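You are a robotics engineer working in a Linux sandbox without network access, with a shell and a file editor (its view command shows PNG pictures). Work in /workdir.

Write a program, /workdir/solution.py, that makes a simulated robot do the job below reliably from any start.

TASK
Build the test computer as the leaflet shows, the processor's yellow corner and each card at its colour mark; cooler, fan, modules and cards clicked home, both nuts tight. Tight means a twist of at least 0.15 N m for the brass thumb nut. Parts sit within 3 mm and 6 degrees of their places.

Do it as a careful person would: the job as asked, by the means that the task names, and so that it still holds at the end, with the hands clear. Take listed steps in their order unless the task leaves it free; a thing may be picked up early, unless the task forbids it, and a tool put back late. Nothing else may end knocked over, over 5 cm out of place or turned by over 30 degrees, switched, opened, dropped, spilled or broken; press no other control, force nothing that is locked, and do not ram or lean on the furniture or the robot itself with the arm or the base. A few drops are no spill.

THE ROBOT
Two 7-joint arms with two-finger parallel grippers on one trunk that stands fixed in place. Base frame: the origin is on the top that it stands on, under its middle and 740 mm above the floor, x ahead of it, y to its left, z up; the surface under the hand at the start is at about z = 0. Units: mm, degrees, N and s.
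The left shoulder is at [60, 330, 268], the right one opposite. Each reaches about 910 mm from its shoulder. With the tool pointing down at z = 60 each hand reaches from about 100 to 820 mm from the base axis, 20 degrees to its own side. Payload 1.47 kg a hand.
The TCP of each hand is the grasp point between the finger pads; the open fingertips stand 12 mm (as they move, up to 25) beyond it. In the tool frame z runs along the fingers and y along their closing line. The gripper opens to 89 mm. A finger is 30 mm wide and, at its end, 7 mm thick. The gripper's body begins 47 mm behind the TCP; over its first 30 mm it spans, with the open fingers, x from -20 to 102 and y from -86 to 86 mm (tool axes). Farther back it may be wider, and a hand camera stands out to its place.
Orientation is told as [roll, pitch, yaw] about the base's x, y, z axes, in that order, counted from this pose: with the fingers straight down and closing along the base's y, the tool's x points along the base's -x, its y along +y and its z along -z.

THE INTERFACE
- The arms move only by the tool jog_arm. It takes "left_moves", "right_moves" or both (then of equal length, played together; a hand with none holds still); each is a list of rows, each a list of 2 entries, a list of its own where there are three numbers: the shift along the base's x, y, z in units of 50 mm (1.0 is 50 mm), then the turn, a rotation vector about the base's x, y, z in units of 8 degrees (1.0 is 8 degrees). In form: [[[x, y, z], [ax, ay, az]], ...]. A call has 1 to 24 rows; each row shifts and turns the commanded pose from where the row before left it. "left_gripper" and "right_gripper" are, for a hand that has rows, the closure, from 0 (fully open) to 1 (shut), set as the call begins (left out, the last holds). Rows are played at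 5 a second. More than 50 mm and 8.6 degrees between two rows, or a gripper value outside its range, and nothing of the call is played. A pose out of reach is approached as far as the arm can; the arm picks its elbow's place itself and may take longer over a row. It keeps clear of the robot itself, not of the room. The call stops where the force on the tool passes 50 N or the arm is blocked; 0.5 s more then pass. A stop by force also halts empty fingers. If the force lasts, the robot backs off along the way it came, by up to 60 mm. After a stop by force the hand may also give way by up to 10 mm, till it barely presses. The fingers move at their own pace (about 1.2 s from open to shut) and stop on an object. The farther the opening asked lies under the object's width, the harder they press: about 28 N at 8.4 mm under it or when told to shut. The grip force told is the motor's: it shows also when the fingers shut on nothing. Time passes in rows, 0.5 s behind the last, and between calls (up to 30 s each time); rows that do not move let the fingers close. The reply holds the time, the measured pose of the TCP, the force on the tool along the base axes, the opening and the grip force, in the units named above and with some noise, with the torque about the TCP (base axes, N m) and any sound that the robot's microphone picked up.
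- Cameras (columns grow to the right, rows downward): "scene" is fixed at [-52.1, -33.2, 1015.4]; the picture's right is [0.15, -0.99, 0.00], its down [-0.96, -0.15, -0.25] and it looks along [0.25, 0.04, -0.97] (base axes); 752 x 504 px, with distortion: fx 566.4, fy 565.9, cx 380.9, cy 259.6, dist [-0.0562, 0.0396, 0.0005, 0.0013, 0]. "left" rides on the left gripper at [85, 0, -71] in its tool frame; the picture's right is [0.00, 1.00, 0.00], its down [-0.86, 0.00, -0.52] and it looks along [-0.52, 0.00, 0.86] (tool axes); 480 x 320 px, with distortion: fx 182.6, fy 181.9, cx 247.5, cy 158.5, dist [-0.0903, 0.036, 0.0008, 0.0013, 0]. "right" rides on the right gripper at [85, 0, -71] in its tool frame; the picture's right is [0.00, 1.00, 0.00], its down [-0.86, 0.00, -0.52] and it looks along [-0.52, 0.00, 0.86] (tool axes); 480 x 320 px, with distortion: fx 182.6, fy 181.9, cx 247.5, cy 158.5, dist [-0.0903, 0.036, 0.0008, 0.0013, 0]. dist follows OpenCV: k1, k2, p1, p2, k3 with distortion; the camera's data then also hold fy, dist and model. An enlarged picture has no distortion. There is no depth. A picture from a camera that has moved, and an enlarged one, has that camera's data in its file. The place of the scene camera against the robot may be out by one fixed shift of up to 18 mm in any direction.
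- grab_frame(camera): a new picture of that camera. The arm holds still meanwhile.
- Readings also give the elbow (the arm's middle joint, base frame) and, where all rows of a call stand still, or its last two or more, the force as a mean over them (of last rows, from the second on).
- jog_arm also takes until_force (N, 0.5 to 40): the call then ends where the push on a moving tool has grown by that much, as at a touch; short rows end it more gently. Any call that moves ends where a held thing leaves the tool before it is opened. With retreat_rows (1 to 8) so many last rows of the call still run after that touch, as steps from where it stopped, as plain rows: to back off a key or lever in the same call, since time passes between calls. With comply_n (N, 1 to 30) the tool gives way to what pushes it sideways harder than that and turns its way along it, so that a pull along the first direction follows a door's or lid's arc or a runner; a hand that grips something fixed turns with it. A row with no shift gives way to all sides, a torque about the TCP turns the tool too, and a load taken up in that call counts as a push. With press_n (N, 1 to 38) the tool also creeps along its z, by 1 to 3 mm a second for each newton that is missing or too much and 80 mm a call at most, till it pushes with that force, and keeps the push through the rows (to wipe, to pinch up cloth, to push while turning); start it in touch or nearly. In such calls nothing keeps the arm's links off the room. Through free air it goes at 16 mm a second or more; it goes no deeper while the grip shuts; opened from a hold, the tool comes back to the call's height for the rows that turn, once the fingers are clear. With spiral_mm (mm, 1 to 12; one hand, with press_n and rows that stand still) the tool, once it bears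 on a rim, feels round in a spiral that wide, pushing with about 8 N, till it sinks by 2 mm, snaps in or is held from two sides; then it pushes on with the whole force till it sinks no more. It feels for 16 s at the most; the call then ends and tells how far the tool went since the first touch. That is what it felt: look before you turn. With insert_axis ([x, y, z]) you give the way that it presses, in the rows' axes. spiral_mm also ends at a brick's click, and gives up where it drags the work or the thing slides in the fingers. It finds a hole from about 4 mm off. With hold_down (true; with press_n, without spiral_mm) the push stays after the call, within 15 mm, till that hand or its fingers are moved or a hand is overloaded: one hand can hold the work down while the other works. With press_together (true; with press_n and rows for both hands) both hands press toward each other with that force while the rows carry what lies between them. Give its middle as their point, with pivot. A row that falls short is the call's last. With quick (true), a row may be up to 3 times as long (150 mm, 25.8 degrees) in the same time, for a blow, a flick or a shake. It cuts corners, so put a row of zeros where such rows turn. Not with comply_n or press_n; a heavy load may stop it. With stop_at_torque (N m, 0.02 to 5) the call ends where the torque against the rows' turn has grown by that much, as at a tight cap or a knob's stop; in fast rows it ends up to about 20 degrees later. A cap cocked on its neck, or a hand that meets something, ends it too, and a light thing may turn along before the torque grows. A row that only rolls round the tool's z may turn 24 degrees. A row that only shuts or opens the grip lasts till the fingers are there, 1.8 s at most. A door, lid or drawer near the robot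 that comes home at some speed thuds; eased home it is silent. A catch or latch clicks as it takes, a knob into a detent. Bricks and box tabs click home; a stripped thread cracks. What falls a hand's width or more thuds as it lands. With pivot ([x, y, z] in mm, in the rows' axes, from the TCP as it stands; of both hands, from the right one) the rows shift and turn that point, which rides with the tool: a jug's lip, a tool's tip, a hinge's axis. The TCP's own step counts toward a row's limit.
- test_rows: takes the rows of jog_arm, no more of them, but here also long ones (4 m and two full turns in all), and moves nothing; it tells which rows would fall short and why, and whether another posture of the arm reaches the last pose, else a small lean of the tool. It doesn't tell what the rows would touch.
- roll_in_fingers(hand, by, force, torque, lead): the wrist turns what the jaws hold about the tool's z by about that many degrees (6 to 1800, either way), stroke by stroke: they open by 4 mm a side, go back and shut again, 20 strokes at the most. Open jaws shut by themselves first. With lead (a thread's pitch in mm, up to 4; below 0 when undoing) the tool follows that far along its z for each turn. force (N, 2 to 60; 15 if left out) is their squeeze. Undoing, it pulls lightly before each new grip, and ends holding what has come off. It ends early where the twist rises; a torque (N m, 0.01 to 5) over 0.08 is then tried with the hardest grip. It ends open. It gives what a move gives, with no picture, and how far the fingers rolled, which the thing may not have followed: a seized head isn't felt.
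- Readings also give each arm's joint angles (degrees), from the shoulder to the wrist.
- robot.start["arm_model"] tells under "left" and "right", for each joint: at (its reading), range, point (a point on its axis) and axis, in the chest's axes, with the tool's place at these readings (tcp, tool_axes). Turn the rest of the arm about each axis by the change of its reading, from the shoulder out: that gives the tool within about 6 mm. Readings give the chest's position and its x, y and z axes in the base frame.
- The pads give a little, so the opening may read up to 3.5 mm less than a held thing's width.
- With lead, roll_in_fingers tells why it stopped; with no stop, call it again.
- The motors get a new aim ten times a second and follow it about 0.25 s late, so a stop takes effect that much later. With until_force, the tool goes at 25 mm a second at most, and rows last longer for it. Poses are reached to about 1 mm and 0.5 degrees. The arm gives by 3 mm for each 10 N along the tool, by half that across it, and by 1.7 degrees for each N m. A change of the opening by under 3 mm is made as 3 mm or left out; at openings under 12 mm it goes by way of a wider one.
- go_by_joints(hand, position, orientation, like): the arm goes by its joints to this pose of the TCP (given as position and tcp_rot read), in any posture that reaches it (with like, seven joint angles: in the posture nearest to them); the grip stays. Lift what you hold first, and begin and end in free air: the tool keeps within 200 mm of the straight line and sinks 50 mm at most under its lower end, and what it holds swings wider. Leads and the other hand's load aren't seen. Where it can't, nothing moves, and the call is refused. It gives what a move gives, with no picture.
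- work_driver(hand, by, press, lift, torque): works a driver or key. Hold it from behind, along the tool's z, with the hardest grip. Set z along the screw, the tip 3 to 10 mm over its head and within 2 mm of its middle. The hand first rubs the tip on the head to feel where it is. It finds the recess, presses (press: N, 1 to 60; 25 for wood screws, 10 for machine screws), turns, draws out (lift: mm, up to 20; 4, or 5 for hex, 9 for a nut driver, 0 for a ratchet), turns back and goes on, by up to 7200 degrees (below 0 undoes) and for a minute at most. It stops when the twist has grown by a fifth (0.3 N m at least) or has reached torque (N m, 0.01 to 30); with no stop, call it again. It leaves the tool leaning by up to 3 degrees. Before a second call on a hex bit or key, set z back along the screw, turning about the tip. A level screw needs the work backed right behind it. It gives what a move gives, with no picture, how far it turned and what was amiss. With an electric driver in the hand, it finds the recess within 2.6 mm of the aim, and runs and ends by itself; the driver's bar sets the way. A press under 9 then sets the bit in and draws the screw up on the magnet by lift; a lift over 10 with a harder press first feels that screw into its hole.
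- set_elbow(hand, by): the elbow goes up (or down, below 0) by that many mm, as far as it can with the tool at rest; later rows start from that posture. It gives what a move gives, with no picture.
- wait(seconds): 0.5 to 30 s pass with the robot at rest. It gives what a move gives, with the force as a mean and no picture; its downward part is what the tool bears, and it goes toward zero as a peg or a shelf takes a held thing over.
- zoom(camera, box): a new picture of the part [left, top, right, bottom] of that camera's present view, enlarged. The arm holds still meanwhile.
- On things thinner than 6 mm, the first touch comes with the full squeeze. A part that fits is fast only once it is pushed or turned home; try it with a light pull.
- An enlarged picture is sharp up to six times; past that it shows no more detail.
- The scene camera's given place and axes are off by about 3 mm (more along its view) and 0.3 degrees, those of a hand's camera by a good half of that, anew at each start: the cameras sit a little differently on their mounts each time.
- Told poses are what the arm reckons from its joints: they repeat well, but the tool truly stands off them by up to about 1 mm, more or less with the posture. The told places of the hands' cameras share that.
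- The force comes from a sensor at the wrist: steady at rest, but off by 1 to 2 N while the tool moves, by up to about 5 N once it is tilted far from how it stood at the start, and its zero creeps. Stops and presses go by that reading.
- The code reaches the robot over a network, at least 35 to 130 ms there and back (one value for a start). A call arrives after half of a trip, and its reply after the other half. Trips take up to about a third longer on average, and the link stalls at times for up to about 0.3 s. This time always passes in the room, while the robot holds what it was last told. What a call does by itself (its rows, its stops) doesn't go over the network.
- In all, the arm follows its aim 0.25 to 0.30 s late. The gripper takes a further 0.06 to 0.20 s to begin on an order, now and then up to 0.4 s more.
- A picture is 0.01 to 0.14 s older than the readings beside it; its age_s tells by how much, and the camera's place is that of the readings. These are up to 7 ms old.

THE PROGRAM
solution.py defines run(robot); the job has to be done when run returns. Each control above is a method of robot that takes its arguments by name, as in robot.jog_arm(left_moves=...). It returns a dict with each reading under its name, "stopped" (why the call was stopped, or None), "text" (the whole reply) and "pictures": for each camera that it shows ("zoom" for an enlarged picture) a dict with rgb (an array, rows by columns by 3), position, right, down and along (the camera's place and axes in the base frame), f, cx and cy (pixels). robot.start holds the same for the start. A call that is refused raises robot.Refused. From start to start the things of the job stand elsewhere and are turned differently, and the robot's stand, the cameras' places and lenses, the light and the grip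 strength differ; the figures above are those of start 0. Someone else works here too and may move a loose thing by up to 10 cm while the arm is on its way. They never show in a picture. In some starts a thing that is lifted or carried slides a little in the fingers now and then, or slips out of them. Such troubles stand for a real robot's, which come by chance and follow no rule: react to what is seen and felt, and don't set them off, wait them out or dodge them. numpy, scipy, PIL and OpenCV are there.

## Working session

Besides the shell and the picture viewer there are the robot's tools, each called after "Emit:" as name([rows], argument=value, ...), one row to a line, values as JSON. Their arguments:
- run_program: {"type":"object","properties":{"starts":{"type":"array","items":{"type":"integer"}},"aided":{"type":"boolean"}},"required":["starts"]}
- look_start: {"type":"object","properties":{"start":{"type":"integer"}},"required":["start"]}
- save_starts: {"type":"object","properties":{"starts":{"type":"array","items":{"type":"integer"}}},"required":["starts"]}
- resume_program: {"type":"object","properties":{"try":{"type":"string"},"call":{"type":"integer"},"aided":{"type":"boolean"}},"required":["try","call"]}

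Start 0 reads:
clock: 0.0
left_position: [458.0, 65.5, 228.0]
left_tcp_rot: [0.0, 0.0, 0.0]
left_contact_force: [0.0, 0.0, 0.0]
left_wrist_torque: [0.0, 0.0, 0.0]
left_finger_gap: 88.9
left_grasp_force: 0.0
left_joint angles: [18.5, 1.8, 15.3, 115.0, -0.5, 63.4, -146.0]
left_elbow: [112.0, 297.8, 558.9]
right_position: [404.0, -225.7, 275.8]
right_tcp_rot: [0.0, 0.1, 0.0]
right_contact_force: [0.0, 0.0, 0.0]
right_wrist_torque: [0.0, 0.0, 0.0]
right_finger_gap: 88.9
right_grasp_force: 0.1
right_joint angles: [77.1, -37.3, -47.4, 130.0, -27.0, 78.6, -138.0]
right_elbow: [65.0, -484.0, 523.2]
chest position: [-0.1, -0.1, 267.9]
chest axes: [[1.0, 0.0004, 0.0], [-0.0004, 1.0, 0.0], [0.0, 0.0, 1.0]]
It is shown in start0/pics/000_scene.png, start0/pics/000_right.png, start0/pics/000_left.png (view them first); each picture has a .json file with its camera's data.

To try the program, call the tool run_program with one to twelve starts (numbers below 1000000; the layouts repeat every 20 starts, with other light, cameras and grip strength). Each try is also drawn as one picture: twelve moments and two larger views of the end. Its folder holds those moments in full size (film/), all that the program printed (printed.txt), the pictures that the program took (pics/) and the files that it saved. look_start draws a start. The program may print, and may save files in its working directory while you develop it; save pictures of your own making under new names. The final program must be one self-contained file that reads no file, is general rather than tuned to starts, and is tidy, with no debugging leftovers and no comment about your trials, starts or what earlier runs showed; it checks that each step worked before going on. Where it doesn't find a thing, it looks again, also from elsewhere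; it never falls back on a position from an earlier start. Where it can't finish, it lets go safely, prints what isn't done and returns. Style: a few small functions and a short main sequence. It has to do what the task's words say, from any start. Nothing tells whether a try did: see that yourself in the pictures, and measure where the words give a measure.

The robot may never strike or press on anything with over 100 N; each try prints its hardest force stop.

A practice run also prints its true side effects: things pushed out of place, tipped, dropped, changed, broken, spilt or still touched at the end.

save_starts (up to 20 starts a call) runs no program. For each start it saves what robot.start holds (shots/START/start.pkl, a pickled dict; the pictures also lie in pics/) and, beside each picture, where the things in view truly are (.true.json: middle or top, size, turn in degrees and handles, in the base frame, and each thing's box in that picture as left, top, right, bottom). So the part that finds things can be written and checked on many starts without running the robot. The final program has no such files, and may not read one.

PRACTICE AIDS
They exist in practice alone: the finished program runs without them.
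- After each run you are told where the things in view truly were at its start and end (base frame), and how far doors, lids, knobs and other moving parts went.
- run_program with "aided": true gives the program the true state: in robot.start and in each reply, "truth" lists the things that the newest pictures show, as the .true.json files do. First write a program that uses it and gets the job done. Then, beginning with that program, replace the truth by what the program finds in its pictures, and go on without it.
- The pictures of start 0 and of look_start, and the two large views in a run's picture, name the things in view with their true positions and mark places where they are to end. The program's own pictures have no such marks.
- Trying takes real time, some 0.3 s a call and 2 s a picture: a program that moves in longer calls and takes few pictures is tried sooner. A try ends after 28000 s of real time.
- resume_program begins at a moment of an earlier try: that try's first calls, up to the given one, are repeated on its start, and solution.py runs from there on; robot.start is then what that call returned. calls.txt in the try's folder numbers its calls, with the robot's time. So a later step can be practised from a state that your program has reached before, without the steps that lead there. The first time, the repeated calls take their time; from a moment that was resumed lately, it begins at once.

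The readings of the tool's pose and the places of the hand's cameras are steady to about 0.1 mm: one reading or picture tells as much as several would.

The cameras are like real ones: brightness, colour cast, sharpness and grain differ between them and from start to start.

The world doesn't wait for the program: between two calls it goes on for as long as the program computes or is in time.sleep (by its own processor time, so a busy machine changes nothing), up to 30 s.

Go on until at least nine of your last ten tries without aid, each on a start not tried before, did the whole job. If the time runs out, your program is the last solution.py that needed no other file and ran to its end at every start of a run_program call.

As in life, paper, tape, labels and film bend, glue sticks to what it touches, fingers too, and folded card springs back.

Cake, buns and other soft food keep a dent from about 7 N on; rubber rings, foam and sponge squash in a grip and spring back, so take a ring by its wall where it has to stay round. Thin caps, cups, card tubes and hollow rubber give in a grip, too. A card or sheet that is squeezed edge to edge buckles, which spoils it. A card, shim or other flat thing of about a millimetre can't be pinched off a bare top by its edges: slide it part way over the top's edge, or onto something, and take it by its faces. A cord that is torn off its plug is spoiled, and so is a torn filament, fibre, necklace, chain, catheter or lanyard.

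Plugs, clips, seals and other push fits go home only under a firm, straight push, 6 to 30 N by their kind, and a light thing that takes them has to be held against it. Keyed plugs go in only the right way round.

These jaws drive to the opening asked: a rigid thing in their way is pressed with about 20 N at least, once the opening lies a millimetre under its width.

```bash
cd /workdir; ls -laR . | head -50; cat start0/pics/*.json
```

```text
.:
total 16
drwxr-xr-x  4 agent agent 4096 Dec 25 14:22 .
drwxr-xr-x 22 root  root  4096 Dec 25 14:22 ..
drwxr-xr-x  2 agent agent 4096 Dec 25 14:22 pics
drwxr-xr-x  3 agent agent 4096 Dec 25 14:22 start0

./pics:
total 8
drwxr-xr-x 2 agent agent 4096 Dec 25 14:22 .
drwxr-xr-x 4 agent agent 4096 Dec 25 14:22 ..

./start0:
total 12
drwxr-xr-x 3 agent agent 4096 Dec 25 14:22 .
drwxr-xr-x 4 agent agent 4096 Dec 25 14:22 ..
drwxr-xr-x 2 agent agent 4096 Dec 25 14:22 pics

./start0/pics:
total 1004
drwxr-xr-x 2 agent agent   4096 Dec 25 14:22 .
drwxr-xr-x 3 agent agent   4096 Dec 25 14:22 ..
-rw-r--r-- 1 agent agent    269 Jan  1  1970 000_left.json
-rw-r--r-- 1 agent agent 208978 Jan  1  1970 000_left.png
-rw-r--r-- 1 agent agent    268 Jan  1  1970 000_right.json
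-rw-r--r-- 1 agent agent 216530 Jan  1  1970 000_right.png
-rw-r--r-- 1 agent agent    274 Jan  1  1970 000_scene.json
-rw-r--r-- 1 agent agent 573892 Jan  1  1970 000_scene.png
{"position": [373.1, 64.9, 300.6], "right": [0.0016, 1.0, 0.0001], "down": [0.8561, -0.0015, 0.5167], "along": [0.5167, -0.0007, -0.8561], "f": 182.6, "cx": 247.5, "cy": 158.5, "fy": 181.9, "dist": [-0.0903, 0.036, 0.0008, 0.0013, 0], "model": "radial", "age_s": 0.083}{"position": [319.1, -225.9, 345.9], "right": [0.0019, 1.0, -0.0], "down": [0.8566, -0.0017, 0.5158], "along": [0.5158, -0.001, -0.8566], "f": 182.6, "cx": 247.5, "cy": 158.5, "fy": 181.9, "dist": [-0.0903, 0.036, 0.0008, 0.0013, 0], "model": "radial", "age_s": 0.085}{"position": [-52.1, -33.2, 1015.4], "right": [0.1513, -0.9885, 0.0], "down": [-0.9567, -0.1465, -0.2515], "along": [0.2487, 0.0381, -0.9678], "f": 566.4, "cx": 380.9, "cy": 259.6, "fy": 565.9, "dist": [-0.0562, 0.0396, 0.0005, 0.0013, 0], "model": "radial", "age_s": 0.081}
```

View /workdir/start0/pics/000_scene.png

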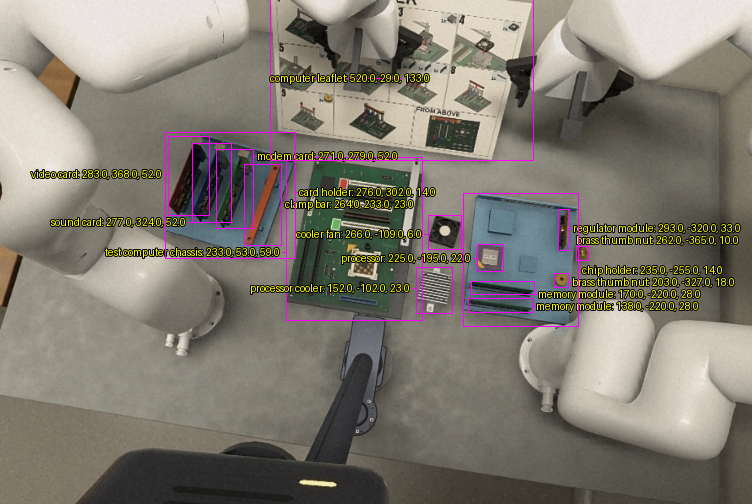

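View /workdir/start0/pics/000_right.png

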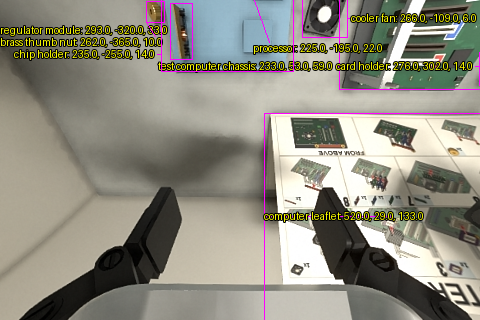

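View /workdir/start0/pics/000_left.png

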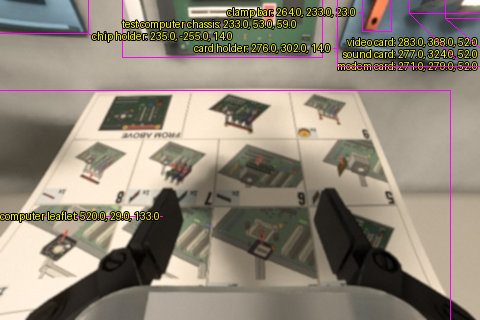

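Emit:
save_starts(starts=[0,1,2,3,4,5,6,7,8,9,10,11,12,13,14,15,16,17,18,19])

```text
shots/0: start.pkl, pics/000_scene.true.json, pics/000_right.true.json, pics/000_left.true.json
shots/1: start.pkl, pics/000_scene.true.json, pics/000_right.true.json, pics/000_left.true.json
shots/2: start.pkl, pics/000_scene.true.json, pics/000_right.true.json, pics/000_left.true.json
shots/3: start.pkl, pics/000_scene.true.json, pics/000_right.true.json, pics/000_left.true.json
shots/4: start.pkl, pics/000_scene.true.json, pics/000_right.true.json, pics/000_left.true.json
shots/5: start.pkl, pics/000_scene.true.json, pics/000_right.true.json, pics/000_left.true.json
shots/6: start.pkl, pics/000_scene.true.json, pics/000_right.true.json, pics/000_left.true.json
shots/7: start.pkl, pics/000_scene.true.json, pics/000_right.true.json, pics/000_left.true.json
shots/8: start.pkl, pics/000_scene.true.json, pics/000_right.true.json, pics/000_left.true.json
shots/9: start.pkl, pics/000_scene.true.json, pics/000_right.true.json, pics/000_left.true.json
shots/10: start.pkl, pics/000_scene.true.json, pics/000_right.true.json, pics/000_left.true.json
shots/11: start.pkl, pics/000_scene.true.json, pics/000_right.true.json, pics/000_left.true.json
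shots/12: start.pkl, pics/000_scene.true.json, pics/000_right.true.json, pics/000_left.true.json
shots/13: start.pkl, pics/000_scene.true.json, pics/000_right.true.json, pics/000_left.true.json
shots/14: start.pkl, pics/000_scene.true.json, pics/000_right.true.json, pics/000_left.true.json
shots/15: start.pkl, pics/000_scene.true.json, pics/000_right.true.json, pics/000_left.true.json
shots/16: start.pkl, pics/000_scene.true.json, pics/000_right.true.json, pics/000_left.true.json
shots/17: start.pkl, pics/000_scene.true.json, pics/000_right.true.json, pics/000_left.true.json
shots/18: start.pkl, pics/000_scene.true.json, pics/000_right.true.json, pics/000_left.true.json
shots/19: start.pkl, pics/000_scene.true.json, pics/000_right.true.json, pics/000_left.true.json
```

```bash
cd /workdir; ls -R shots | head -30; cat shots/0/pics/*scene*.true.json; nproc; free -g; python3 -V; python3 -c "import cv2, scipy, numpy; print(cv2.__version__, scipy.__version__, numpy.__version__)"; pip list 2>/dev/null
```

```text
shots:
0
1
10
11
12
13
14
15
16
17
18
19
2
3
4
5
6
7
8
9

shots/0:
pics
start.pkl

shots/0/pics:
000_left.json
000_left.png
000_left.true.json
{"time_s": 0.0, "things": [{"name": "test computer chassis", "centre": [233.0, 53.0, 59.0], "size": [284.0, 210.0, 118.0], "yaw": 180.0, "tilt": 0, "foot_top_z": [0.0, 118.0], "box": [286, 157, 422, 320]}, {"name": "processor", "centre": [225.0, -195.0, 22.0], "size": [45.0, 45.0, 5.0], "yaw": -90.0, "tilt": 0, "foot_top_z": [20.0, 25.0], "box": [477, 244, 503, 271]}, {"name": "clamp bar", "centre": [264.0, 233.0, 23.0], "size": [162.0, 14.0, 8.0], "yaw": -8.0, "tilt": 0, "foot_top_z": [19.0, 27.0], "box": [244, 164, 281, 245]}, {"name": "processor cooler", "centre": [152.0, -102.0, 23.0], "size": [82.0, 52.0, 46.0], "yaw": 177.0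, "tilt": 0, "foot_top_z": [0.0, 46.0], "box": [416, 267, 452, 313]}, {"name": "cooler fan", "centre": [266.0, -109.0, 6.0], "size": [50.0, 50.0, 12.0], "yaw": 81.0, "tilt": 0, "foot_top_z": [0.0, 12.0], "box": [428, 215, 461, 249]}, {"name": "regulator module", "centre": [293.0, -320.0, 33.0], "size": [10.0, 66.0, 42.0], "yaw": -90.0, "tilt": 4, "foot_top_z": [12.0, 54.0], "box": [558, 209, 569, 250]}, {"name": "memory module", "centre": [170.0, -220.0, 28.0], "size": [108.0, 4.0, 31.0], "yaw": -90.0, "tilt": 2, "foot_top_z": [12.0, 43.0], "box": [471, 281, 534, 294]}, {"name": "memory module", "centre": [138.0, -220.0, 28.0], "size": [108.0, 4.0, 31.0], "yaw": -90.0, "tilt": 2, "foot_top_z": [12.0, 43.0], "box": [468, 298, 532, 312]}, {"name": "video card", "centre": [283.0, 368.0, 52.0], "size": [18.0, 133.0, 77.0], "yaw": -98.0, "tilt": 4, "foot_top_z": [13.0, 91.0], "box": [168, 136, 209, 215]}, {"name": "sound card", "centre": [277.0, 324.0, 52.0], "size": [18.0, 133.0, 77.0], "yaw": -98.0, "tilt": 4, "foot_top_z": [13.0, 91.0], "box": [192, 143, 231, 222]}, {"name": "modem card", "centre": [271.0, 279.0, 52.0], "size": [18.0, 133.0, 77.0], "yaw": -98.0, "tilt": 4, "foot_top_z": [13.0, 91.0], "box": [216, 149, 253, 228]}, {"name": "brass thumb nut", "centre": [262.0, -365.0, 10.0], "size": [24.0, 24.0, 15.0], "yaw": 131.0, "tilt": 44, "foot_top_z": [-6.0, 26.0], "box": [576, 246, 588, 260]}, {"name": "brass thumb nut", "centre": [203.0, -327.0, 18.0], "size": [24.0, 24.0, 15.0], "yaw": 90.0, "tilt": 0, "foot_top_z": [10.0, 25.0], "box": [554, 273, 568, 287]}, {"name": "computer leaflet", "centre": [520.0, 29.0, 133.0], "size": [420.0, 193.0, 265.0], "yaw": -90.0, "tilt": 0, "foot_top_z": [0.0, 265.0], "box": [270, -4, 533, 160]}, {"name": "chip holder", "centre": [235.0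, -255.0, 14.0], "size": [190.0, 220.0, 28.0], "yaw": -90.0, "tilt": 0, "foot_top_z": [0.0, 28.0], "box": [463, 193, 578, 326]}, {"name": "card holder", "centre": [276.0, 302.0, 14.0], "size": [190.0, 200.0, 28.0], "yaw": -98.0, "tilt": 0, "foot_top_z": [0.0, 28.0], "box": [165, 132, 295, 258]}]}2
               total        used        free      shared  buff/cache   available
Mem:               3           0           3           0           0           3
Swap:              0           0           0
Python 3.13.15
4.12.0 1.16.1 2.3.5
```

```bash
cd /workdir; python3 -c "
import json
for s in range(20):
    d=json.load(open(f'shots/{s}/pics/000_scene.true.json'))
    print('---',s)
    for t in d['things']:
        print('  ',t['name'],t['centre'],t['size'],t['yaw'],t['tilt'], {k:v for k,v in t.items() if k not in ('name','centre','size','yaw','tilt','foot_top_z','box')})
" | head -150; python3 -c "
import pickle
d=pickle.load(open('/workdir/shots/0/start.pkl','rb'))
for k,v in d.items():
    if k!='pictures': print(k,v)
"
```

```text
--- 0
   test computer chassis [233.0, 53.0, 59.0] [284.0, 210.0, 118.0] 180.0 0 {}
   processor [225.0, -195.0, 22.0] [45.0, 45.0, 5.0] -90.0 0 {}
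   clamp bar [264.0, 233.0, 23.0] [162.0, 14.0, 8.0] -8.0 0 {}
   processor cooler [152.0, -102.0, 23.0] [82.0, 52.0, 46.0] 177.0 0 {}
   cooler fan [266.0, -109.0, 6.0] [50.0, 50.0, 12.0] 81.0 0 {}
   regulator module [293.0, -320.0, 33.0] [10.0, 66.0, 42.0] -90.0 4 {}
   memory module [170.0, -220.0, 28.0] [108.0, 4.0, 31.0] -90.0 2 {}
   memory module [138.0, -220.0, 28.0] [108.0, 4.0, 31.0] -90.0 2 {}
   video card [283.0, 368.0, 52.0] [18.0, 133.0, 77.0] -98.0 4 {}
   sound card [277.0, 324.0, 52.0] [18.0, 133.0, 77.0] -98.0 4 {}
   modem card [271.0, 279.0, 52.0] [18.0, 133.0, 77.0] -98.0 4 {}
   brass thumb nut [262.0, -365.0, 10.0] [24.0, 24.0, 15.0] 131.0 44 {}
   brass thumb nut [203.0, -327.0, 18.0] [24.0, 24.0, 15.0] 90.0 0 {}
   computer leaflet [520.0, 29.0, 133.0] [420.0, 193.0, 265.0] -90.0 0 {}
   chip holder [235.0, -255.0, 14.0] [190.0, 220.0, 28.0] -90.0 0 {}
   card holder [276.0, 302.0, 14.0] [190.0, 200.0, 28.0] -98.0 0 {}
--- 1
   test computer chassis [226.0, 115.0, 59.0] [284.0, 210.0, 118.0] 2.0 0 {}
   processor [275.0, -145.0, 22.0] [45.0, 45.0, 5.0] -90.0 0 {}
   clamp bar [241.0, 287.0, 23.0] [162.0, 14.0, 8.0] -11.0 0 {}
   processor cooler [347.0, -160.0, 35.0] [82.0, 52.0, 46.0] -90.0 0 {}
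   cooler fan [266.0, -64.0, 6.0] [50.0, 50.0, 12.0] -158.0 0 {}
   regulator module [343.0, -270.0, 33.0] [10.0, 66.0, 42.0] -90.0 4 {}
   memory module [220.0, -170.0, 28.0] [108.0, 4.0, 31.0] -90.0 2 {}
   memory module [188.0, -170.0, 28.0] [108.0, 4.0, 31.0] -90.0 2 {}
   video card [267.0, 422.0, 52.0] [18.0, 133.0, 77.0] -101.0 4 {}
   sound card [259.0, 377.0, 52.0] [18.0, 133.0, 77.0] -101.0 4 {}
   modem card [250.0, 333.0, 52.0] [18.0, 133.0, 77.0] -101.0 4 {}
   brass thumb nut [302.0, -312.0, 10.0] [24.0, 24.0, 15.0] 16.0 44 {}
   brass thumb nut [253.0, -277.0, 18.0] [24.0, 24.0, 15.0] 90.0 0 {}
   computer leaflet [566.0, 62.0, 133.0] [420.0, 193.0, 265.0] -87.0 0 {}
   chip holder [285.0, -205.0, 14.0] [190.0, 220.0, 28.0] -90.0 0 {}
   card holder [257.0, 355.0, 14.0] [190.0, 200.0, 28.0] -101.0 0 {}
--- 2
   test computer chassis [333.0, 66.0, 59.0] [284.0, 210.0, 118.0] -179.0 0 {}
   processor [324.0, -219.0, 22.0] [45.0, 45.0, 5.0] -91.0 0 {}
   clamp bar [347.0, 232.0, 23.0] [162.0, 14.0, 8.0] -10.0 0 {}
   processor cooler [312.0, -102.0, 23.0] [82.0, 52.0, 46.0] -22.0 0 {}
   cooler fan [323.0, -291.0, 20.0] [50.0, 50.0, 12.0] -91.0 0 {}
   regulator module [390.0, -346.0, 33.0] [10.0, 66.0, 42.0] -91.0 4 {}
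   memory module [268.0, -243.0, 28.0] [108.0, 4.0, 31.0] -91.0 2 {}
   memory module [236.0, -243.0, 28.0] [108.0, 4.0, 31.0] -91.0 2 {}
   video card [372.0, 366.0, 52.0] [18.0, 133.0, 77.0] -100.0 4 {}
   sound card [364.0, 322.0, 52.0] [18.0, 133.0, 77.0] -100.0 4 {}
   modem card [356.0, 278.0, 52.0] [18.0, 133.0, 77.0] -100.0 4 {}
   brass thumb nut [244.0, -350.0, 18.0] [24.0, 24.0, 15.0] 89.0 0 {}
   brass thumb nut [300.0, -351.0, 18.0] [24.0, 24.0, 15.0] 89.0 0 {}
   chip holder [333.0, -280.0, 14.0] [190.0, 220.0, 28.0] -91.0 0 {}
   card holder [362.0, 300.0, 14.0] [190.0, 200.0, 28.0] -100.0 0 {}
   computer leaflet [629.0, -110.0, 133.0] [420.0, 193.0, 265.0] -88.0 0 {}
--- 3
   test computer chassis [267.0, 17.0, 59.0] [284.0, 210.0, 118.0] 156.0 0 {}
   processor [333.0, -198.0, 22.0] [45.0, 45.0, 5.0] -87.0 0 {}
   clamp bar [325.0, 250.0, 23.0] [162.0, 14.0, 8.0] -22.0 0 {}
   processor cooler [406.0, -210.0, 35.0] [82.0, 52.0, 46.0] -87.0 0 {}
   cooler fan [336.0, -270.0, 20.0] [50.0, 50.0, 12.0] -87.0 0 {}
   regulator module [407.0, -320.0, 33.0] [10.0, 66.0, 42.0] -87.0 4 {}
   memory module [279.0, -226.0, 28.0] [108.0, 4.0, 31.0] -87.0 2 {}
   memory module [247.0, -227.0, 28.0] [108.0, 4.0, 31.0] -87.0 2 {}
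   video card [375.0, 377.0, 52.0] [18.0, 133.0, 77.0] -112.0 4 {}
   sound card [359.0, 335.0, 52.0] [18.0, 133.0, 77.0] -112.0 4 {}
   modem card [342.0, 293.0, 52.0] [18.0, 133.0, 77.0] -112.0 4 {}
   brass thumb nut [363.0, -362.0, 10.0] [24.0, 24.0, 15.0] -175.0 51 {}
   brass thumb nut [296.0, -333.0, 18.0] [24.0, 24.0, 15.0] -97.0 0 {}
   computer leaflet [610.0, 14.0, 133.0] [420.0, 193.0, 265.0] -88.0 0 {}
   chip holder [346.0, -258.0, 14.0] [190.0, 220.0, 28.0] -87.0 0 {}
   card holder [353.0, 314.0, 14.0] [190.0, 200.0, 28.0] -112.0 0 {}
--- 4
   test computer chassis [232.0, 54.0, 59.0] [284.0, 210.0, 118.0] -171.0 0 {}
   processor [319.0, -198.0, 22.0] [45.0, 45.0, 5.0] -90.0 0 {}
   clamp bar [367.0, 224.0, 23.0] [162.0, 14.0, 8.0] 2.0 0 {}
   processor cooler [400.0, -144.0, 28.0] [82.0, 52.0, 46.0] -78.0 15 {}
   cooler fan [320.0, -270.0, 20.0] [50.0, 50.0, 12.0] -90.0 0 {}
   regulator module [388.0, -323.0, 33.0] [10.0, 66.0, 42.0] -90.0 4 {}
   memory module [264.0, -223.0, 28.0] [108.0, 4.0, 31.0] -90.0 2 {}
   memory module [232.0, -223.0, 28.0] [108.0, 4.0, 31.0] -90.0 2 {}
   video card [363.0, 361.0, 52.0] [18.0, 133.0, 77.0] -88.0 4 {}
   sound card [365.0, 316.0, 52.0] [18.0, 133.0, 77.0] -88.0 4 {}
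   modem card [366.0, 271.0, 52.0] [18.0, 133.0, 77.0] -88.0 4 {}
   brass thumb nut [206.0, -325.0, 11.0] [24.0, 24.0, 15.0] -93.0 90 {}
   brass thumb nut [298.0, -330.0, 18.0] [24.0, 24.0, 15.0] 90.0 0 {}
   chip holder [330.0, -258.0, 14.0] [190.0, 220.0, 28.0] -90.0 0 {}
   computer leaflet [627.0, 48.0, 133.0] [420.0, 193.0, 265.0] -88.0 0 {}
   card holder [368.0, 294.0, 14.0] [190.0, 200.0, 28.0] -88.0 0 {}
--- 5
   test computer chassis [292.0, 73.0, 59.0] [284.0, 210.0, 118.0] -88.0 0 {}
   processor [275.0, -145.0, 22.0] [45.0, 45.0, 5.0] -90.0 0 {}
   clamp bar [313.0, 280.0, 23.0] [162.0, 14.0, 8.0] -1.0 0 {}
   processor cooler [347.0, -160.0, 35.0] [82.0, 52.0, 46.0] -90.0 0 {}
   cooler fan [275.0, -217.0, 20.0] [50.0, 50.0, 12.0] -90.0 0 {}
   regulator module [343.0, -270.0, 33.0] [10.0, 66.0, 42.0] -90.0 4 {}
   memory module [220.0, -170.0, 28.0] [108.0, 4.0, 31.0] -90.0 2 {}
   memory module [188.0, -170.0, 28.0] [108.0, 4.0, 31.0] -90.0 2 {}
   video card [315.0, 416.0, 52.0] [18.0, 133.0, 77.0] -91.0 4 {}
   sound card [314.0, 371.0, 52.0] [18.0, 133.0, 77.0] -91.0 4 {}
   modem card [314.0, 326.0, 52.0] [18.0, 133.0, 77.0] -91.0 4 {}
   brass thumb nut [166.0, -312.0, 11.0] [24.0, 24.0, 15.0] 140.0 90 {}
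   brass thumb nut [253.0, -277.0, 18.0] [24.0, 24.0, 15.0] 90.0 0 {}
   chip holder [285.0, -205.0, 14.0] [190.0, 220.0, 28.0] -90.0 0 {}
   computer leaflet [572.0, 146.0, 133.0] [420.0, 193.0, 265.0] -90.0 0 {}
   card holder [317.0, 350.0, 14.0] [190.0, 200.0, 28.0] -91.0 0 {}
--- 6
   test computer chassis [206.0, 74.0, 59.0] [284.0, 210.0, 118.0] -89.0 0 {}
   processor [279.0, -158.0, 22.0] [45.0, 45.0, 5.0] -92.0 0 {}
   clamp bar [313.0, 276.0, 23.0] [162.0, 14.0, 8.0] -4.0 0 {}
   processor cooler [350.0, -176.0, 35.0] [82.0, 52.0, 46.0] -92.0 0 {}
   cooler fan [276.0, -230.0, 20.0] [50.0, 50.0, 12.0] -92.0 0 {}
   regulator module [342.0, -286.0, 33.0] [10.0, 66.0, 42.0] -92.0 4 {}
   memory module [222.0, -181.0, 28.0] [108.0, 4.0, 31.0] -92.0 2 {}
   memory module [190.0, -180.0, 28.0] [108.0, 4.0, 31.0] -92.0 2 {}
   video card [322.0, 413.0, 52.0] [18.0, 133.0, 77.0] -94.0 4 {}
   sound card [320.0, 368.0, 52.0] [18.0, 133.0, 77.0] -94.0 4 {}
   modem card [317.0, 323.0, 52.0] [18.0, 133.0, 77.0] -94.0 4 {}
   brass thumb nut [196.0, -287.0, 18.0] [24.0, 24.0, 15.0] 88.0 0 {}
   brass thumb nut [252.0, -289.0, 18.0] [24.0, 24.0, 15.0] 88.0 0 {}
   computer leaflet [572.0, 55.0, 133.0] [420.0, 193.0, 265.0] -93.0 0 {}
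   chip holder [286.0, -219.0, 14.0] [190.0, 220.0, 28.0] -92.0 0 {}
   card holder [321.0, 346.0, 14.0] [190.0, 200.0, 28.0] -94.0 0 {}
--- 7
   test computer chassis [199.0, 128.0, 59.0] [284.0, 210.0, 118.0] -179.0 0 {}
   processor [282.0, -102.0, 22.0] [45.0, 45.0, 5.0] -87.0 0 {}
   clamp bar [244.0, 320.0, 23.0] [162.0, 14.0, 8.0] -4.0 0 {}
   processor cooler [354.0, -113.0, 35.0] [82.0, 52.0, 46.0] -87.0 0 {}
   cooler fan [285.0, -174.0, 20.0] [50.0, 50.0, 12.0] -87.0 0 {}
   regulator module [356.0, -223.0, 33.0] [10.0, 66.0, 42.0] -87.0 4 {}
   memory module [227.0, -129.0, 28.0] [108.0, 4.0, 31.0] -87.0 2 {}
   memory module [196.0, -131.0, 28.0] [108.0, 4.0, 31.0] -87.0 2 {}
   video card [254.0, 457.0, 52.0] [18.0, 133.0, 77.0] -94.0 4 {}
   sound card [251.0, 412.0, 52.0] [18.0, 133.0, 77.0] -94.0 4 {}
   modem card [248.0, 367.0, 52.0] [18.0, 133.0, 77.0] -94.0 4 {}
   brass thumb nut [210.0, -237.0, 18.0] [24.0, 24.0, 15.0] 93.0 0 {}
   brass thumb nut [274.0, -247.0, 18.0] [24.0, 24.0, 15.0] 36.0 0 {}
   chip holder [295.0, -161.0, 14.0] [190.0, 220.0, 28.0] -87.0 0 {}
   computer leaflet [566.0, 136.0, 133.0] [420.0, 193.0, 265.0] -87.0 0 {}
   card holder [252.0, 390.0, 14.0] [190.0, 200.0, 28.0] -94.0 0 {}
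--- 8
   test computer chassis [194.0, 29.0, 59.0] [284.0, 210.0, 118.0] -87.0 0 {}
   processor [232.0, -196.0, 22.0] [45.0, 45.0, 5.0] -90.0 0 {}
   clamp bar [222.0, 221.0, 23.0] [162.0, 14.0, 8.0] -2.0 0 {}
   processor cooler [304.0, -211.0, 35.0] [82.0, 52.0, 46.0] -90.0 0 {}
   cooler fan [233.0, -268.0, 20.0] [50.0, 50.0, 12.0] -90.0 0 {}
   regulator module [301.0, -321.0, 33.0] [10.0, 66.0, 42.0] -90.0 4 {}
   memory module [177.0, -221.0, 28.0] [108.0, 4.0, 31.0] -90.0 2 {}
   memory module [145.0, -222.0, 28.0] [108.0, 4.0, 31.0] -90.0 2 {}
   video card [228.0, 358.0, 52.0] [18.0, 133.0, 77.0] -92.0 4 {}
   sound card [226.0, 313.0, 52.0] [18.0, 133.0, 77.0] -92.0 4 {}
   modem card [224.0, 268.0, 52.0] [18.0, 133.0, 77.0] -92.0 4 {}
   brass thumb nut [320.0, -359.0, 11.0] [24.0, 24.0, 15.0] 11.0 53 {}
   computer leaflet [518.0, 34.0, 133.0] [420.0, 193.0, 265.0] -89.0 0 {}
stopped None
text clock: 0.0
left_position: [458.0, 65.5, 228.0]
left_tcp_rot: [0.0, 0.0, 0.0]
left_contact_force: [0.0, 0.0, 0.0]
left_wrist_torque: [0.0, 0.0, 0.0]
left_finger_gap: 88.9
left_grasp_force: 0.0
left_joint angles: [18.5, 1.8, 15.3, 115.0, -0.5, 63.4, -146.0]
left_elbow: [112.0, 297.8, 558.9]
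right_position: [404.0, -225.7, 275.8]
right_tcp_rot: [0.0, 0.1, 0.0]
right_contact_force: [0.0, 0.0, 0.0]
right_wrist_torque: [0.0, 0.0, 0.0]
right_finger_gap: 88.9
right_grasp_force: 0.1
right_joint angles: [77.1, -37.3, -47.4, 130.0, -27.0, 78.6, -138.0]
right_elbow: [65.0, -484.0, 523.2]
chest position: [-0.1, -0.1, 267.9]
chest axes: [[1.0, 0.0004, 0.0], [-0.0004, 1.0, 0.0], [0.0, 0.0, 1.0]]
clock 0.0
left_position [458.0, 65.5, 228.0]
left_tcp_rot [0.0, 0.0, 0.0]
left_contact_force [0.0, 0.0, 0.0]
left_wrist_torque [0.0, 0.0, 0.0]
left_finger_gap 88.9
left_grasp_force 0.0
left_joint angles [18.5, 1.8, 15.3, 115.0, -0.5, 63.4, -146.0]
left_elbow [112.0, 297.8, 558.9]
right_position [404.0, -225.7, 275.8]
right_tcp_rot [0.0, 0.1, 0.0]
right_contact_force [0.0, 0.0, 0.0]
right_wrist_torque [0.0, 0.0, 0.0]
right_finger_gap 88.9
right_grasp_force 0.1
right_joint angles [77.1, -37.3, -47.4, 130.0, -27.0, 78.6, -138.0]
right_elbow [65.0, -484.0, 523.2]
chest position [-0.1, -0.1, 267.9]
chest axes [[1.0, 0.0004, 0.0], [-0.0004, 1.0, 0.0], [0.0, 0.0, 1.0]]
arm_model {'left': {'at': [18.51, 1.76, 15.26, 114.97, -0.51, 63.35, -145.99], 'range': [[-175.0, 175.0], [-116.0, 118.0], [-175.0, 175.0], [-3.0, 181.0], [-175.0, 175.0], [-95.0, 178.0], [-175.0, 175.0]], 'point': [[60.0, 330.0, 0.0], [60.0, 330.0, 0.0], [68.5, 327.1, 292.9], [112.1, 298.0, 291.3], [395.1, 108.0, 206.9], [395.1, 108.0, 206.9], [458.1, 65.5, 109.9]], 'axis': [[0.0, 0.0, -1.0], [0.3175, 0.9483, 0.0], [-0.0291, 0.0097, -0.9995], [0.5557, 0.8313, -0.0081], [-0.7409, 0.4996, 0.4488], [0.559, 0.8292, -0.0002], [0.0003, 0.0, 1.0]], 'slides': [False, False, False, False, False, False, False], 'tcp': [458.1, 65.5, -39.9], 'tool_axes': [[-1.0, -0.0004, 0.0003], [-0.0004, 1.0, 0.0], [-0.0003, 0.0, -1.0]]}, 'right':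 {'at': [77.1, -37.25, -47.45, 130.01, -27.01, 78.63, -138.05], 'range': [[-175.0, 175.0], [-116.0, 118.0], [-175.0, 175.0], [-3.0, 181.0], [-175.0, 175.0], [-95.0, 178.0], [-175.0, 175.0]], 'point': [[60.0, -330.0, 0.0], [60.0, -330.0, 0.0], [20.4, -502.9, 233.3], [64.4, -484.0, 254.7], [347.8, -276.6, 254.5], [347.8, -276.6, 254.5], [404.2, -225.8, 157.4]], 'axis': [[0.0, 0.0, 1.0], [-0.9748, 0.2233, 0.0], [-0.1352, -0.59, 0.796], [-0.5283, 0.7226, 0.4459], [0.7289, 0.6553, -0.1983], [-0.6684, 0.7438, 0.0008], [-0.0014, -0.0002, -1.0]], 'slides': [False, False, False, False, False, False, False], 'tcp': [404.0, -225.9, 7.6], 'tool_axes': [[-1.0, 0.0001, 0.0014], [0.0001, 1.0, -0.0002], [-0.0014, -0.0002, -1.0]]}}Exception ignored on flushing sys.stdout:
BrokenPipeError: [Errno 32] Broken pipe
```

```bash
cd /workdir; mkdir -p v; python3 -c "
from PIL import Image
for g in range(5):
    W=Image.new('RGB',(1504,1008))
    for i in range(4):
        im=Image.open(f'shots/{g*4+i}/pics/000_scene.png')
        W.paste(im,((i%2)*752,(i//2)*504))
    W.save(f'v/m{g}.png')
"
```

```text
(no output)
```

View /workdir/v/m0.png

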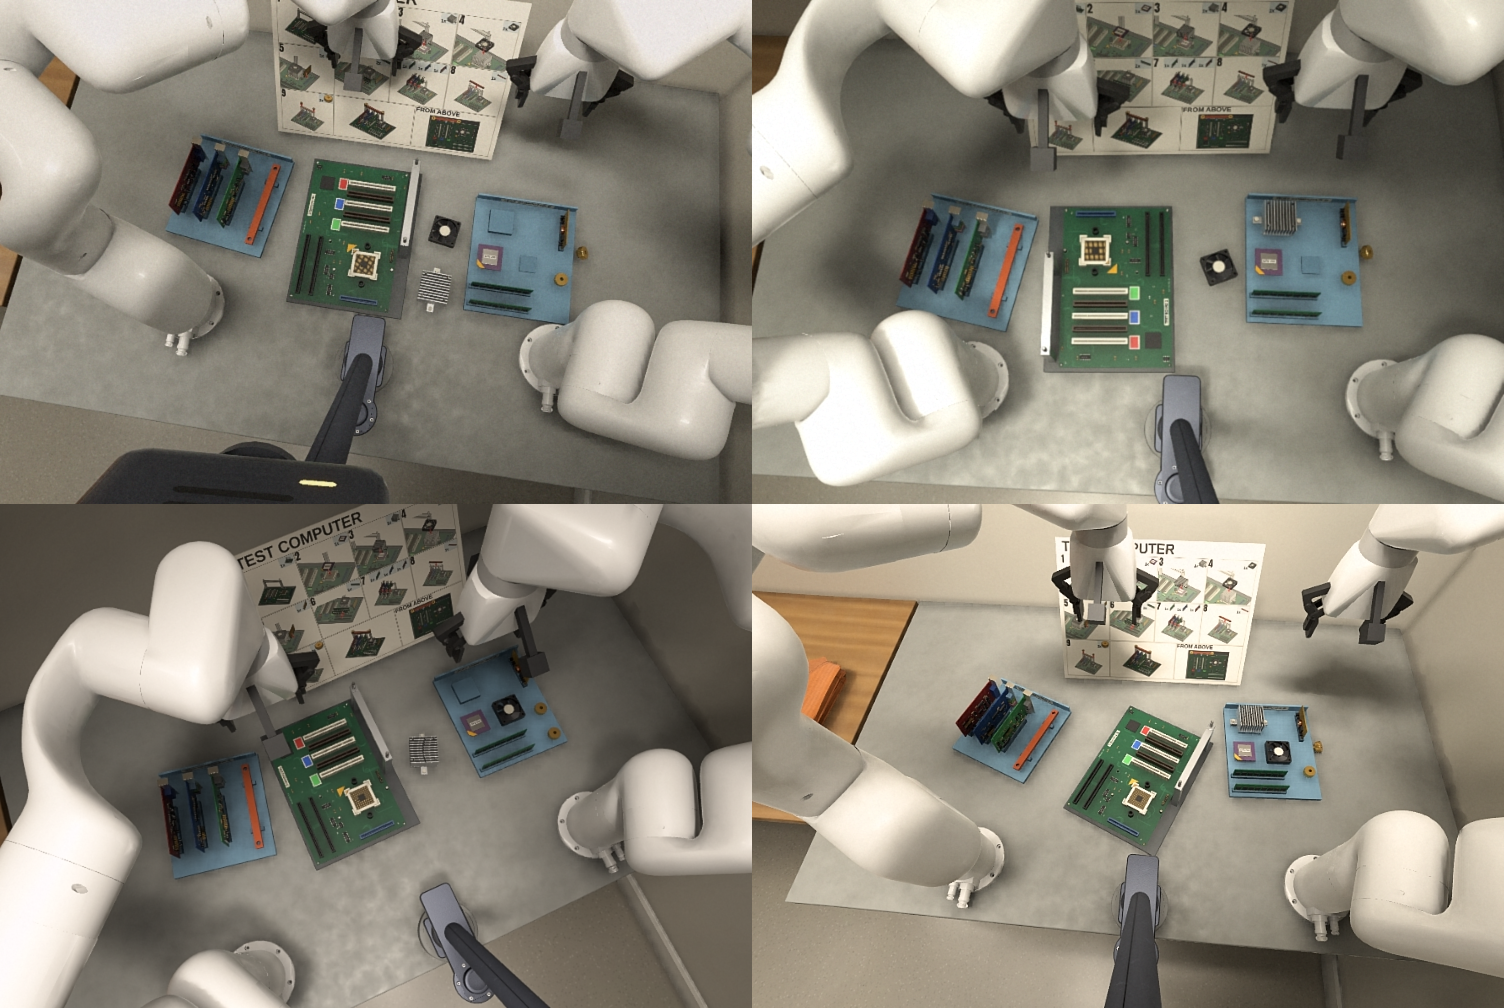

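```bash
cd /workdir; python3 -c "
import json, numpy as np
for s in range(20):
    d=json.load(open(f'shots/{s}/pics/000_scene.true.json'))
    T=d['things']
    def g(n): return [t for t in T if t['name']==n]
    def f(t): return '(%d,%d,%d|%d,t%d)'%(*t['centre'],t['yaw'],t['tilt'])
    h=g('chip holder')[0]
    def rel(t,h=h):
        a=np.radians(h['yaw']); d=np.array(t['centre'][:2])-h['centre'][:2]
        return '[%d,%d,%d|%d,t%d]'%(d[0]*np.cos(a)+d[1]*np.sin(a),-d[0]*np.sin(a)+d[1]*np.cos(a),t['centre'][2],(t['yaw']-h['yaw']+180)%360-180,t['tilt'])
    print(s,len(T),'ch',f(g('test computer chassis')[0]),'H',f(h),'C',*[f(t) for t in g('card holder')],'cool',*[rel(t) for t in g('processor cooler')],'fan',*[rel(t) for t in g('cooler fan')],'nuts',*[rel(t) for t in g('brass thumb nut')],'cpu',*[rel(t) for t in g('processor')])
"
```

```text
0 16 ch (233,53,59|180,t0) H (235,-255,14|-90,t0) C (276,302,14|-98,t0) cool [-153,-82,23|-93,t0] fan [-146,31,6|171,t0] nuts [110,26,10|-139,t44] [72,-32,18|-180,t0] cpu [-60,-9,22|0,t0]
1 16 ch (226,115,59|2,t0) H (285,-205,14|-90,t0) C (257,355,14|-101,t0) cool [-44,62,35|0,t0] fan [-141,-18,6|-68,t0] nuts [107,16,10|106,t44] [72,-32,18|-180,t0] cpu [-60,-9,22|0,t0]
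2 16 ch (333,66,59|-179,t0) H (333,-280,14|-91,t0) C (362,300,14|-100,t0) cool [-177,-24,23|69,t0] fan [11,-9,20|0,t0] nuts [71,-87,18|-180,t0] [71,-31,18|-180,t0] cpu [-60,-10,22|0,t0]
3 16 ch (267,17,59|156,t0) H (346,-258,14|-87,t0) C (353,314,14|-112,t0) cool [-44,62,35|0,t0] fan [11,-10,20|0,t0] nuts [104,11,10|-88,t51] [72,-53,18|-10,t0] cpu [-60,-9,22|0,t0]
4 16 ch (232,54,59|-171,t0) H (330,-258,14|-90,t0) C (368,294,14|-88,t0) cool [-114,70,28|12,t15] fan [12,-10,20|0,t0] nuts [66,-124,11|-3,t90] [72,-32,18|-180,t0] cpu [-60,-10,22|0,t0]
5 16 ch (292,73,59|-88,t0) H (285,-205,14|-90,t0) C (317,350,14|-91,t0) cool [-44,62,35|0,t0] fan [12,-10,20|0,t0] nuts [106,-119,11|-130,t90] [72,-32,18|-180,t0] cpu [-60,-9,22|0,t0]
6 16 ch (206,74,59|-89,t0) H (286,-219,14|-92,t0) C (321,346,14|-94,t0) cool [-45,62,35|0,t0] fan [11,-9,20|0,t0] nuts [71,-87,18|-180,t0] [71,-31,18|-180,t0] cpu [-60,-9,22|0,t0]
7 16 ch (199,128,59|-179,t0) H (295,-161,14|-87,t0) C (252,390,14|-94,t0) cool [-44,61,35|0,t0] fan [12,-10,20|0,t0] nuts [71,-88,18|-180,t0] [84,-25,18|123,t0] cpu [-59,-9,22|0,t0]
8 14 ch (194,29,59|-87,t0) H (243,-256,14|-90,t0) C cool [-44,61,35|0,t0] fan [12,-10,20|0,t0] nuts [103,77,11|101,t53] cpu [-60,-10,22|0,t0]
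9 16 ch (241,-71,59|91,t0) H (334,-358,14|-98,t0) C (369,204,14|-83,t0) cool [-44,61,35|0,t0] fan [11,-10,20|0,t0] nuts [24,91,18|101,t0] [72,-32,18|-180,t0] cpu [-60,-10,22|0,t0]
10 15 ch (301,25,59|167,t0) H (336,-251,14|-94,t0) C (373,307,14|-104,t0) cool [-44,62,35|0,t0] fan [11,-10,20|0,t0] nuts [126,-76,8|166,t180] cpu [-60,-9,22|0,t0]
11 16 ch (343,6,59|-95,t0) H (335,-255,14|-90,t0) C (317,311,14|-77,t0) cool [-44,62,35|0,t0] fan [12,-10,20|0,t0] nuts [109,-81,11|-91,t90] [72,-32,18|-180,t0] cpu [-60,-9,22|0,t0]
12 16 ch (196,111,59|-90,t0) H (283,-177,14|-99,t0) C (239,397,14|-100,t0) cool [-45,61,35|0,t0] fan [-171,42,6|14,t0] nuts [71,-87,18|-180,t0] [83,-43,18|79,t0] cpu [-60,-9,22|0,t0]
13 16 ch (245,77,59|-26,t0) H (268,-212,14|-100,t0) C (316,359,14|-99,t0) cool [-45,61,35|0,t0] fan [11,-10,20|0,t0] nuts [72,-87,18|-180,t0] [71,-32,18|-180,t0] cpu [-60,-10,22|0,t0]
14 16 ch (330,65,59|-81,t0) H (285,-205,14|-90,t0) C (335,360,14|-81,t0) cool [-44,62,35|0,t0] fan [12,-10,20|0,t0] nuts [104,32,9|-81,t22] [85,-72,18|72,t0] cpu [-60,-9,22|0,t0]
15 16 ch (306,13,59|-88,t0) H (334,-269,14|-90,t0) C (331,302,14|-84,t0) cool [-45,62,35|0,t0] fan [12,-9,20|0,t0] nuts [73,-87,18|-180,t0] [73,-42,18|33,t0] cpu [-60,-9,22|0,t0]
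16 16 ch (331,23,59|24,t0) H (335,-255,14|-90,t0) C (324,311,14|-78,t0) cool [-44,62,35|0,t0] fan [12,-10,20|0,t0] nuts [104,36,11|79,t54] [72,-32,18|-180,t0] cpu [-60,-9,22|0,t0]
17 16 ch (227,46,59|164,t0) H (282,-256,14|-92,t0) C (250,314,14|-93,t0) cool [-44,62,35|0,t0] fan [12,-9,20|0,t0] nuts [104,49,11|-109,t50] [104,-35,10|-23,t50] cpu [-59,-9,22|0,t0]
18 16 ch (264,16,59|153,t0) H (332,-258,14|-87,t0) C (372,311,14|-104,t0) cool [-44,61,35|0,t0] fan [11,-10,20|0,t0] nuts [93,-121,10|-83,t44] [106,117,8|-59,t0] cpu [-60,-10,22|0,t0]
19 16 ch (303,21,59|-162,t0) H (345,-261,14|-86,t0) C (326,310,14|-87,t0) cool [-44,62,35|0,t0] fan [12,-9,20|0,t0] nuts [72,-88,18|-180,t0] [110,40,11|-93,t90] cpu [-59,-9,22|0,t0]
```

View /workdir/v/m1.png

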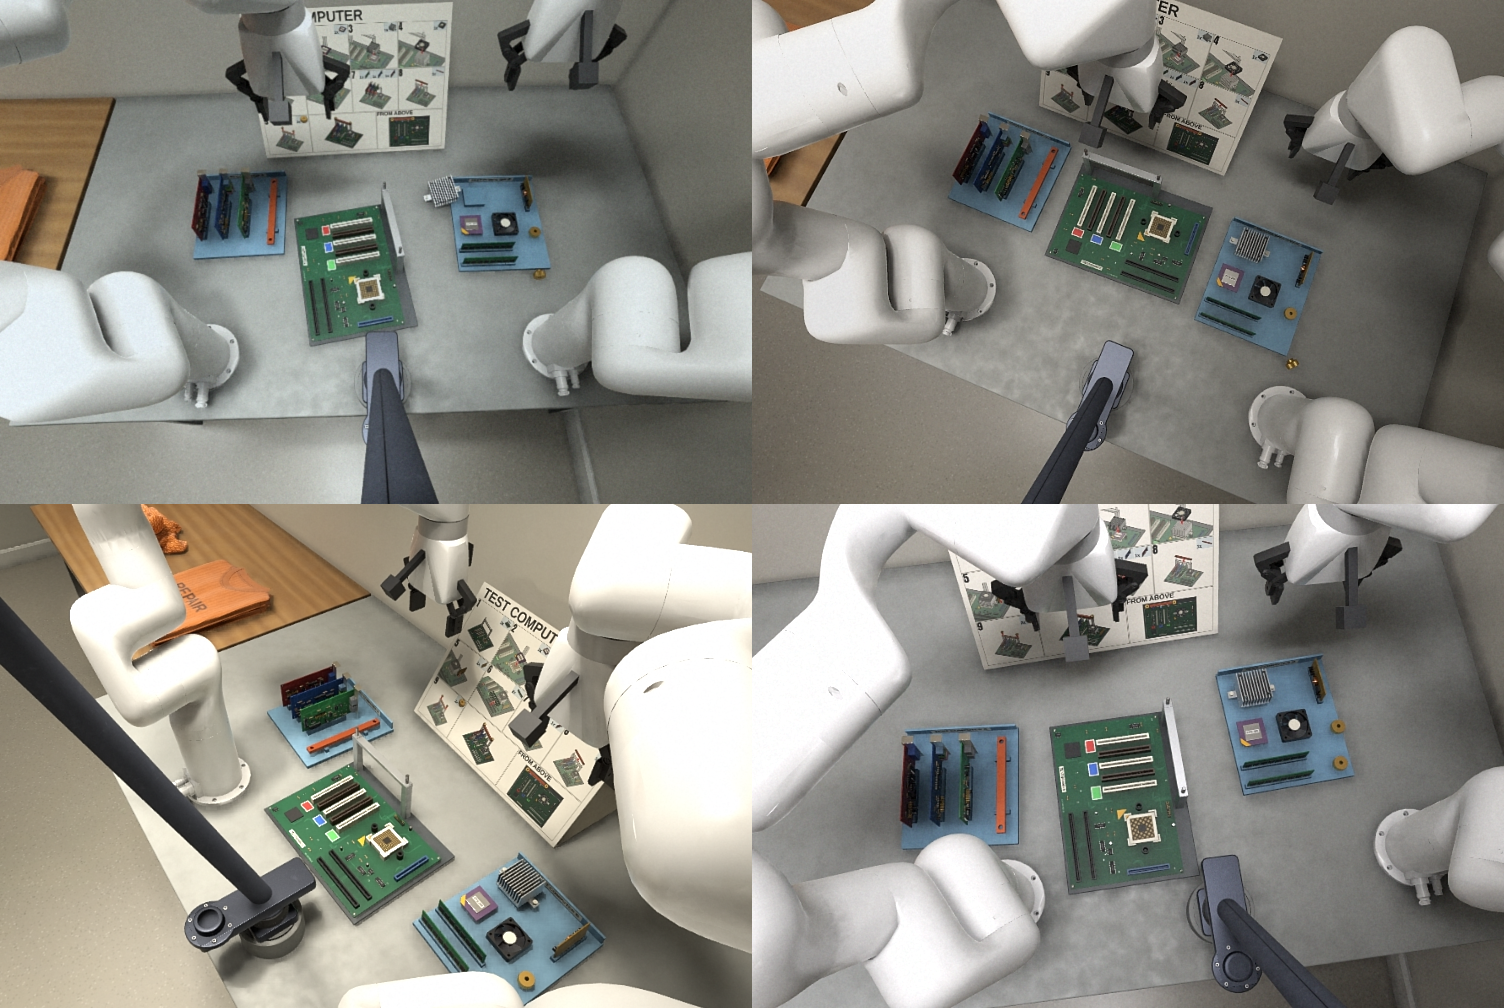

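```bash
cd /workdir; cat > solution.py <<'EOF'
import numpy as np
from PIL import Image
def run(robot):
    s=robot.start
    print(s['left_position'],s['right_position'])
    r=robot.jog_arm(left_moves=[[[-0.3,0.9,0.1],[0,0,0]]]*7, right_moves=[[[-0.1,-0.5,0.1],[0,0,0]]]*7)
    print(r['text']); print(r.keys()); print({k:{kk:(vv if kk!='rgb' else vv.shape) for kk,vv in v.items()} for k,v in r['pictures'].items()})
    r=robot.grab_frame(camera='scene')
    print(r['text'])
    for i in range(2):
        for j in range(2):
            r=robot.zoom(camera='scene',box=[300+i*105,30+j*75,300+i*105+112,30+j*75+80])
            print(r['text']); print({k:{kk:(vv if kk!='rgb' else vv.shape) for kk,vv in v.items()} for k,v in r['pictures'].items()})
    r=robot.zoom(camera='scene',box=[300,185,480,355])
    print({k:{kk:(vv if kk!='rgb' else vv.shape) for kk,vv in v.items()} for k,v in r['pictures'].items()})
    r=robot.zoom(camera='scene',box=[460,185,590,305])
    r=robot.zoom(camera='scene',box=[190,165,330,290])
EOF
```

```text
(no output)
```

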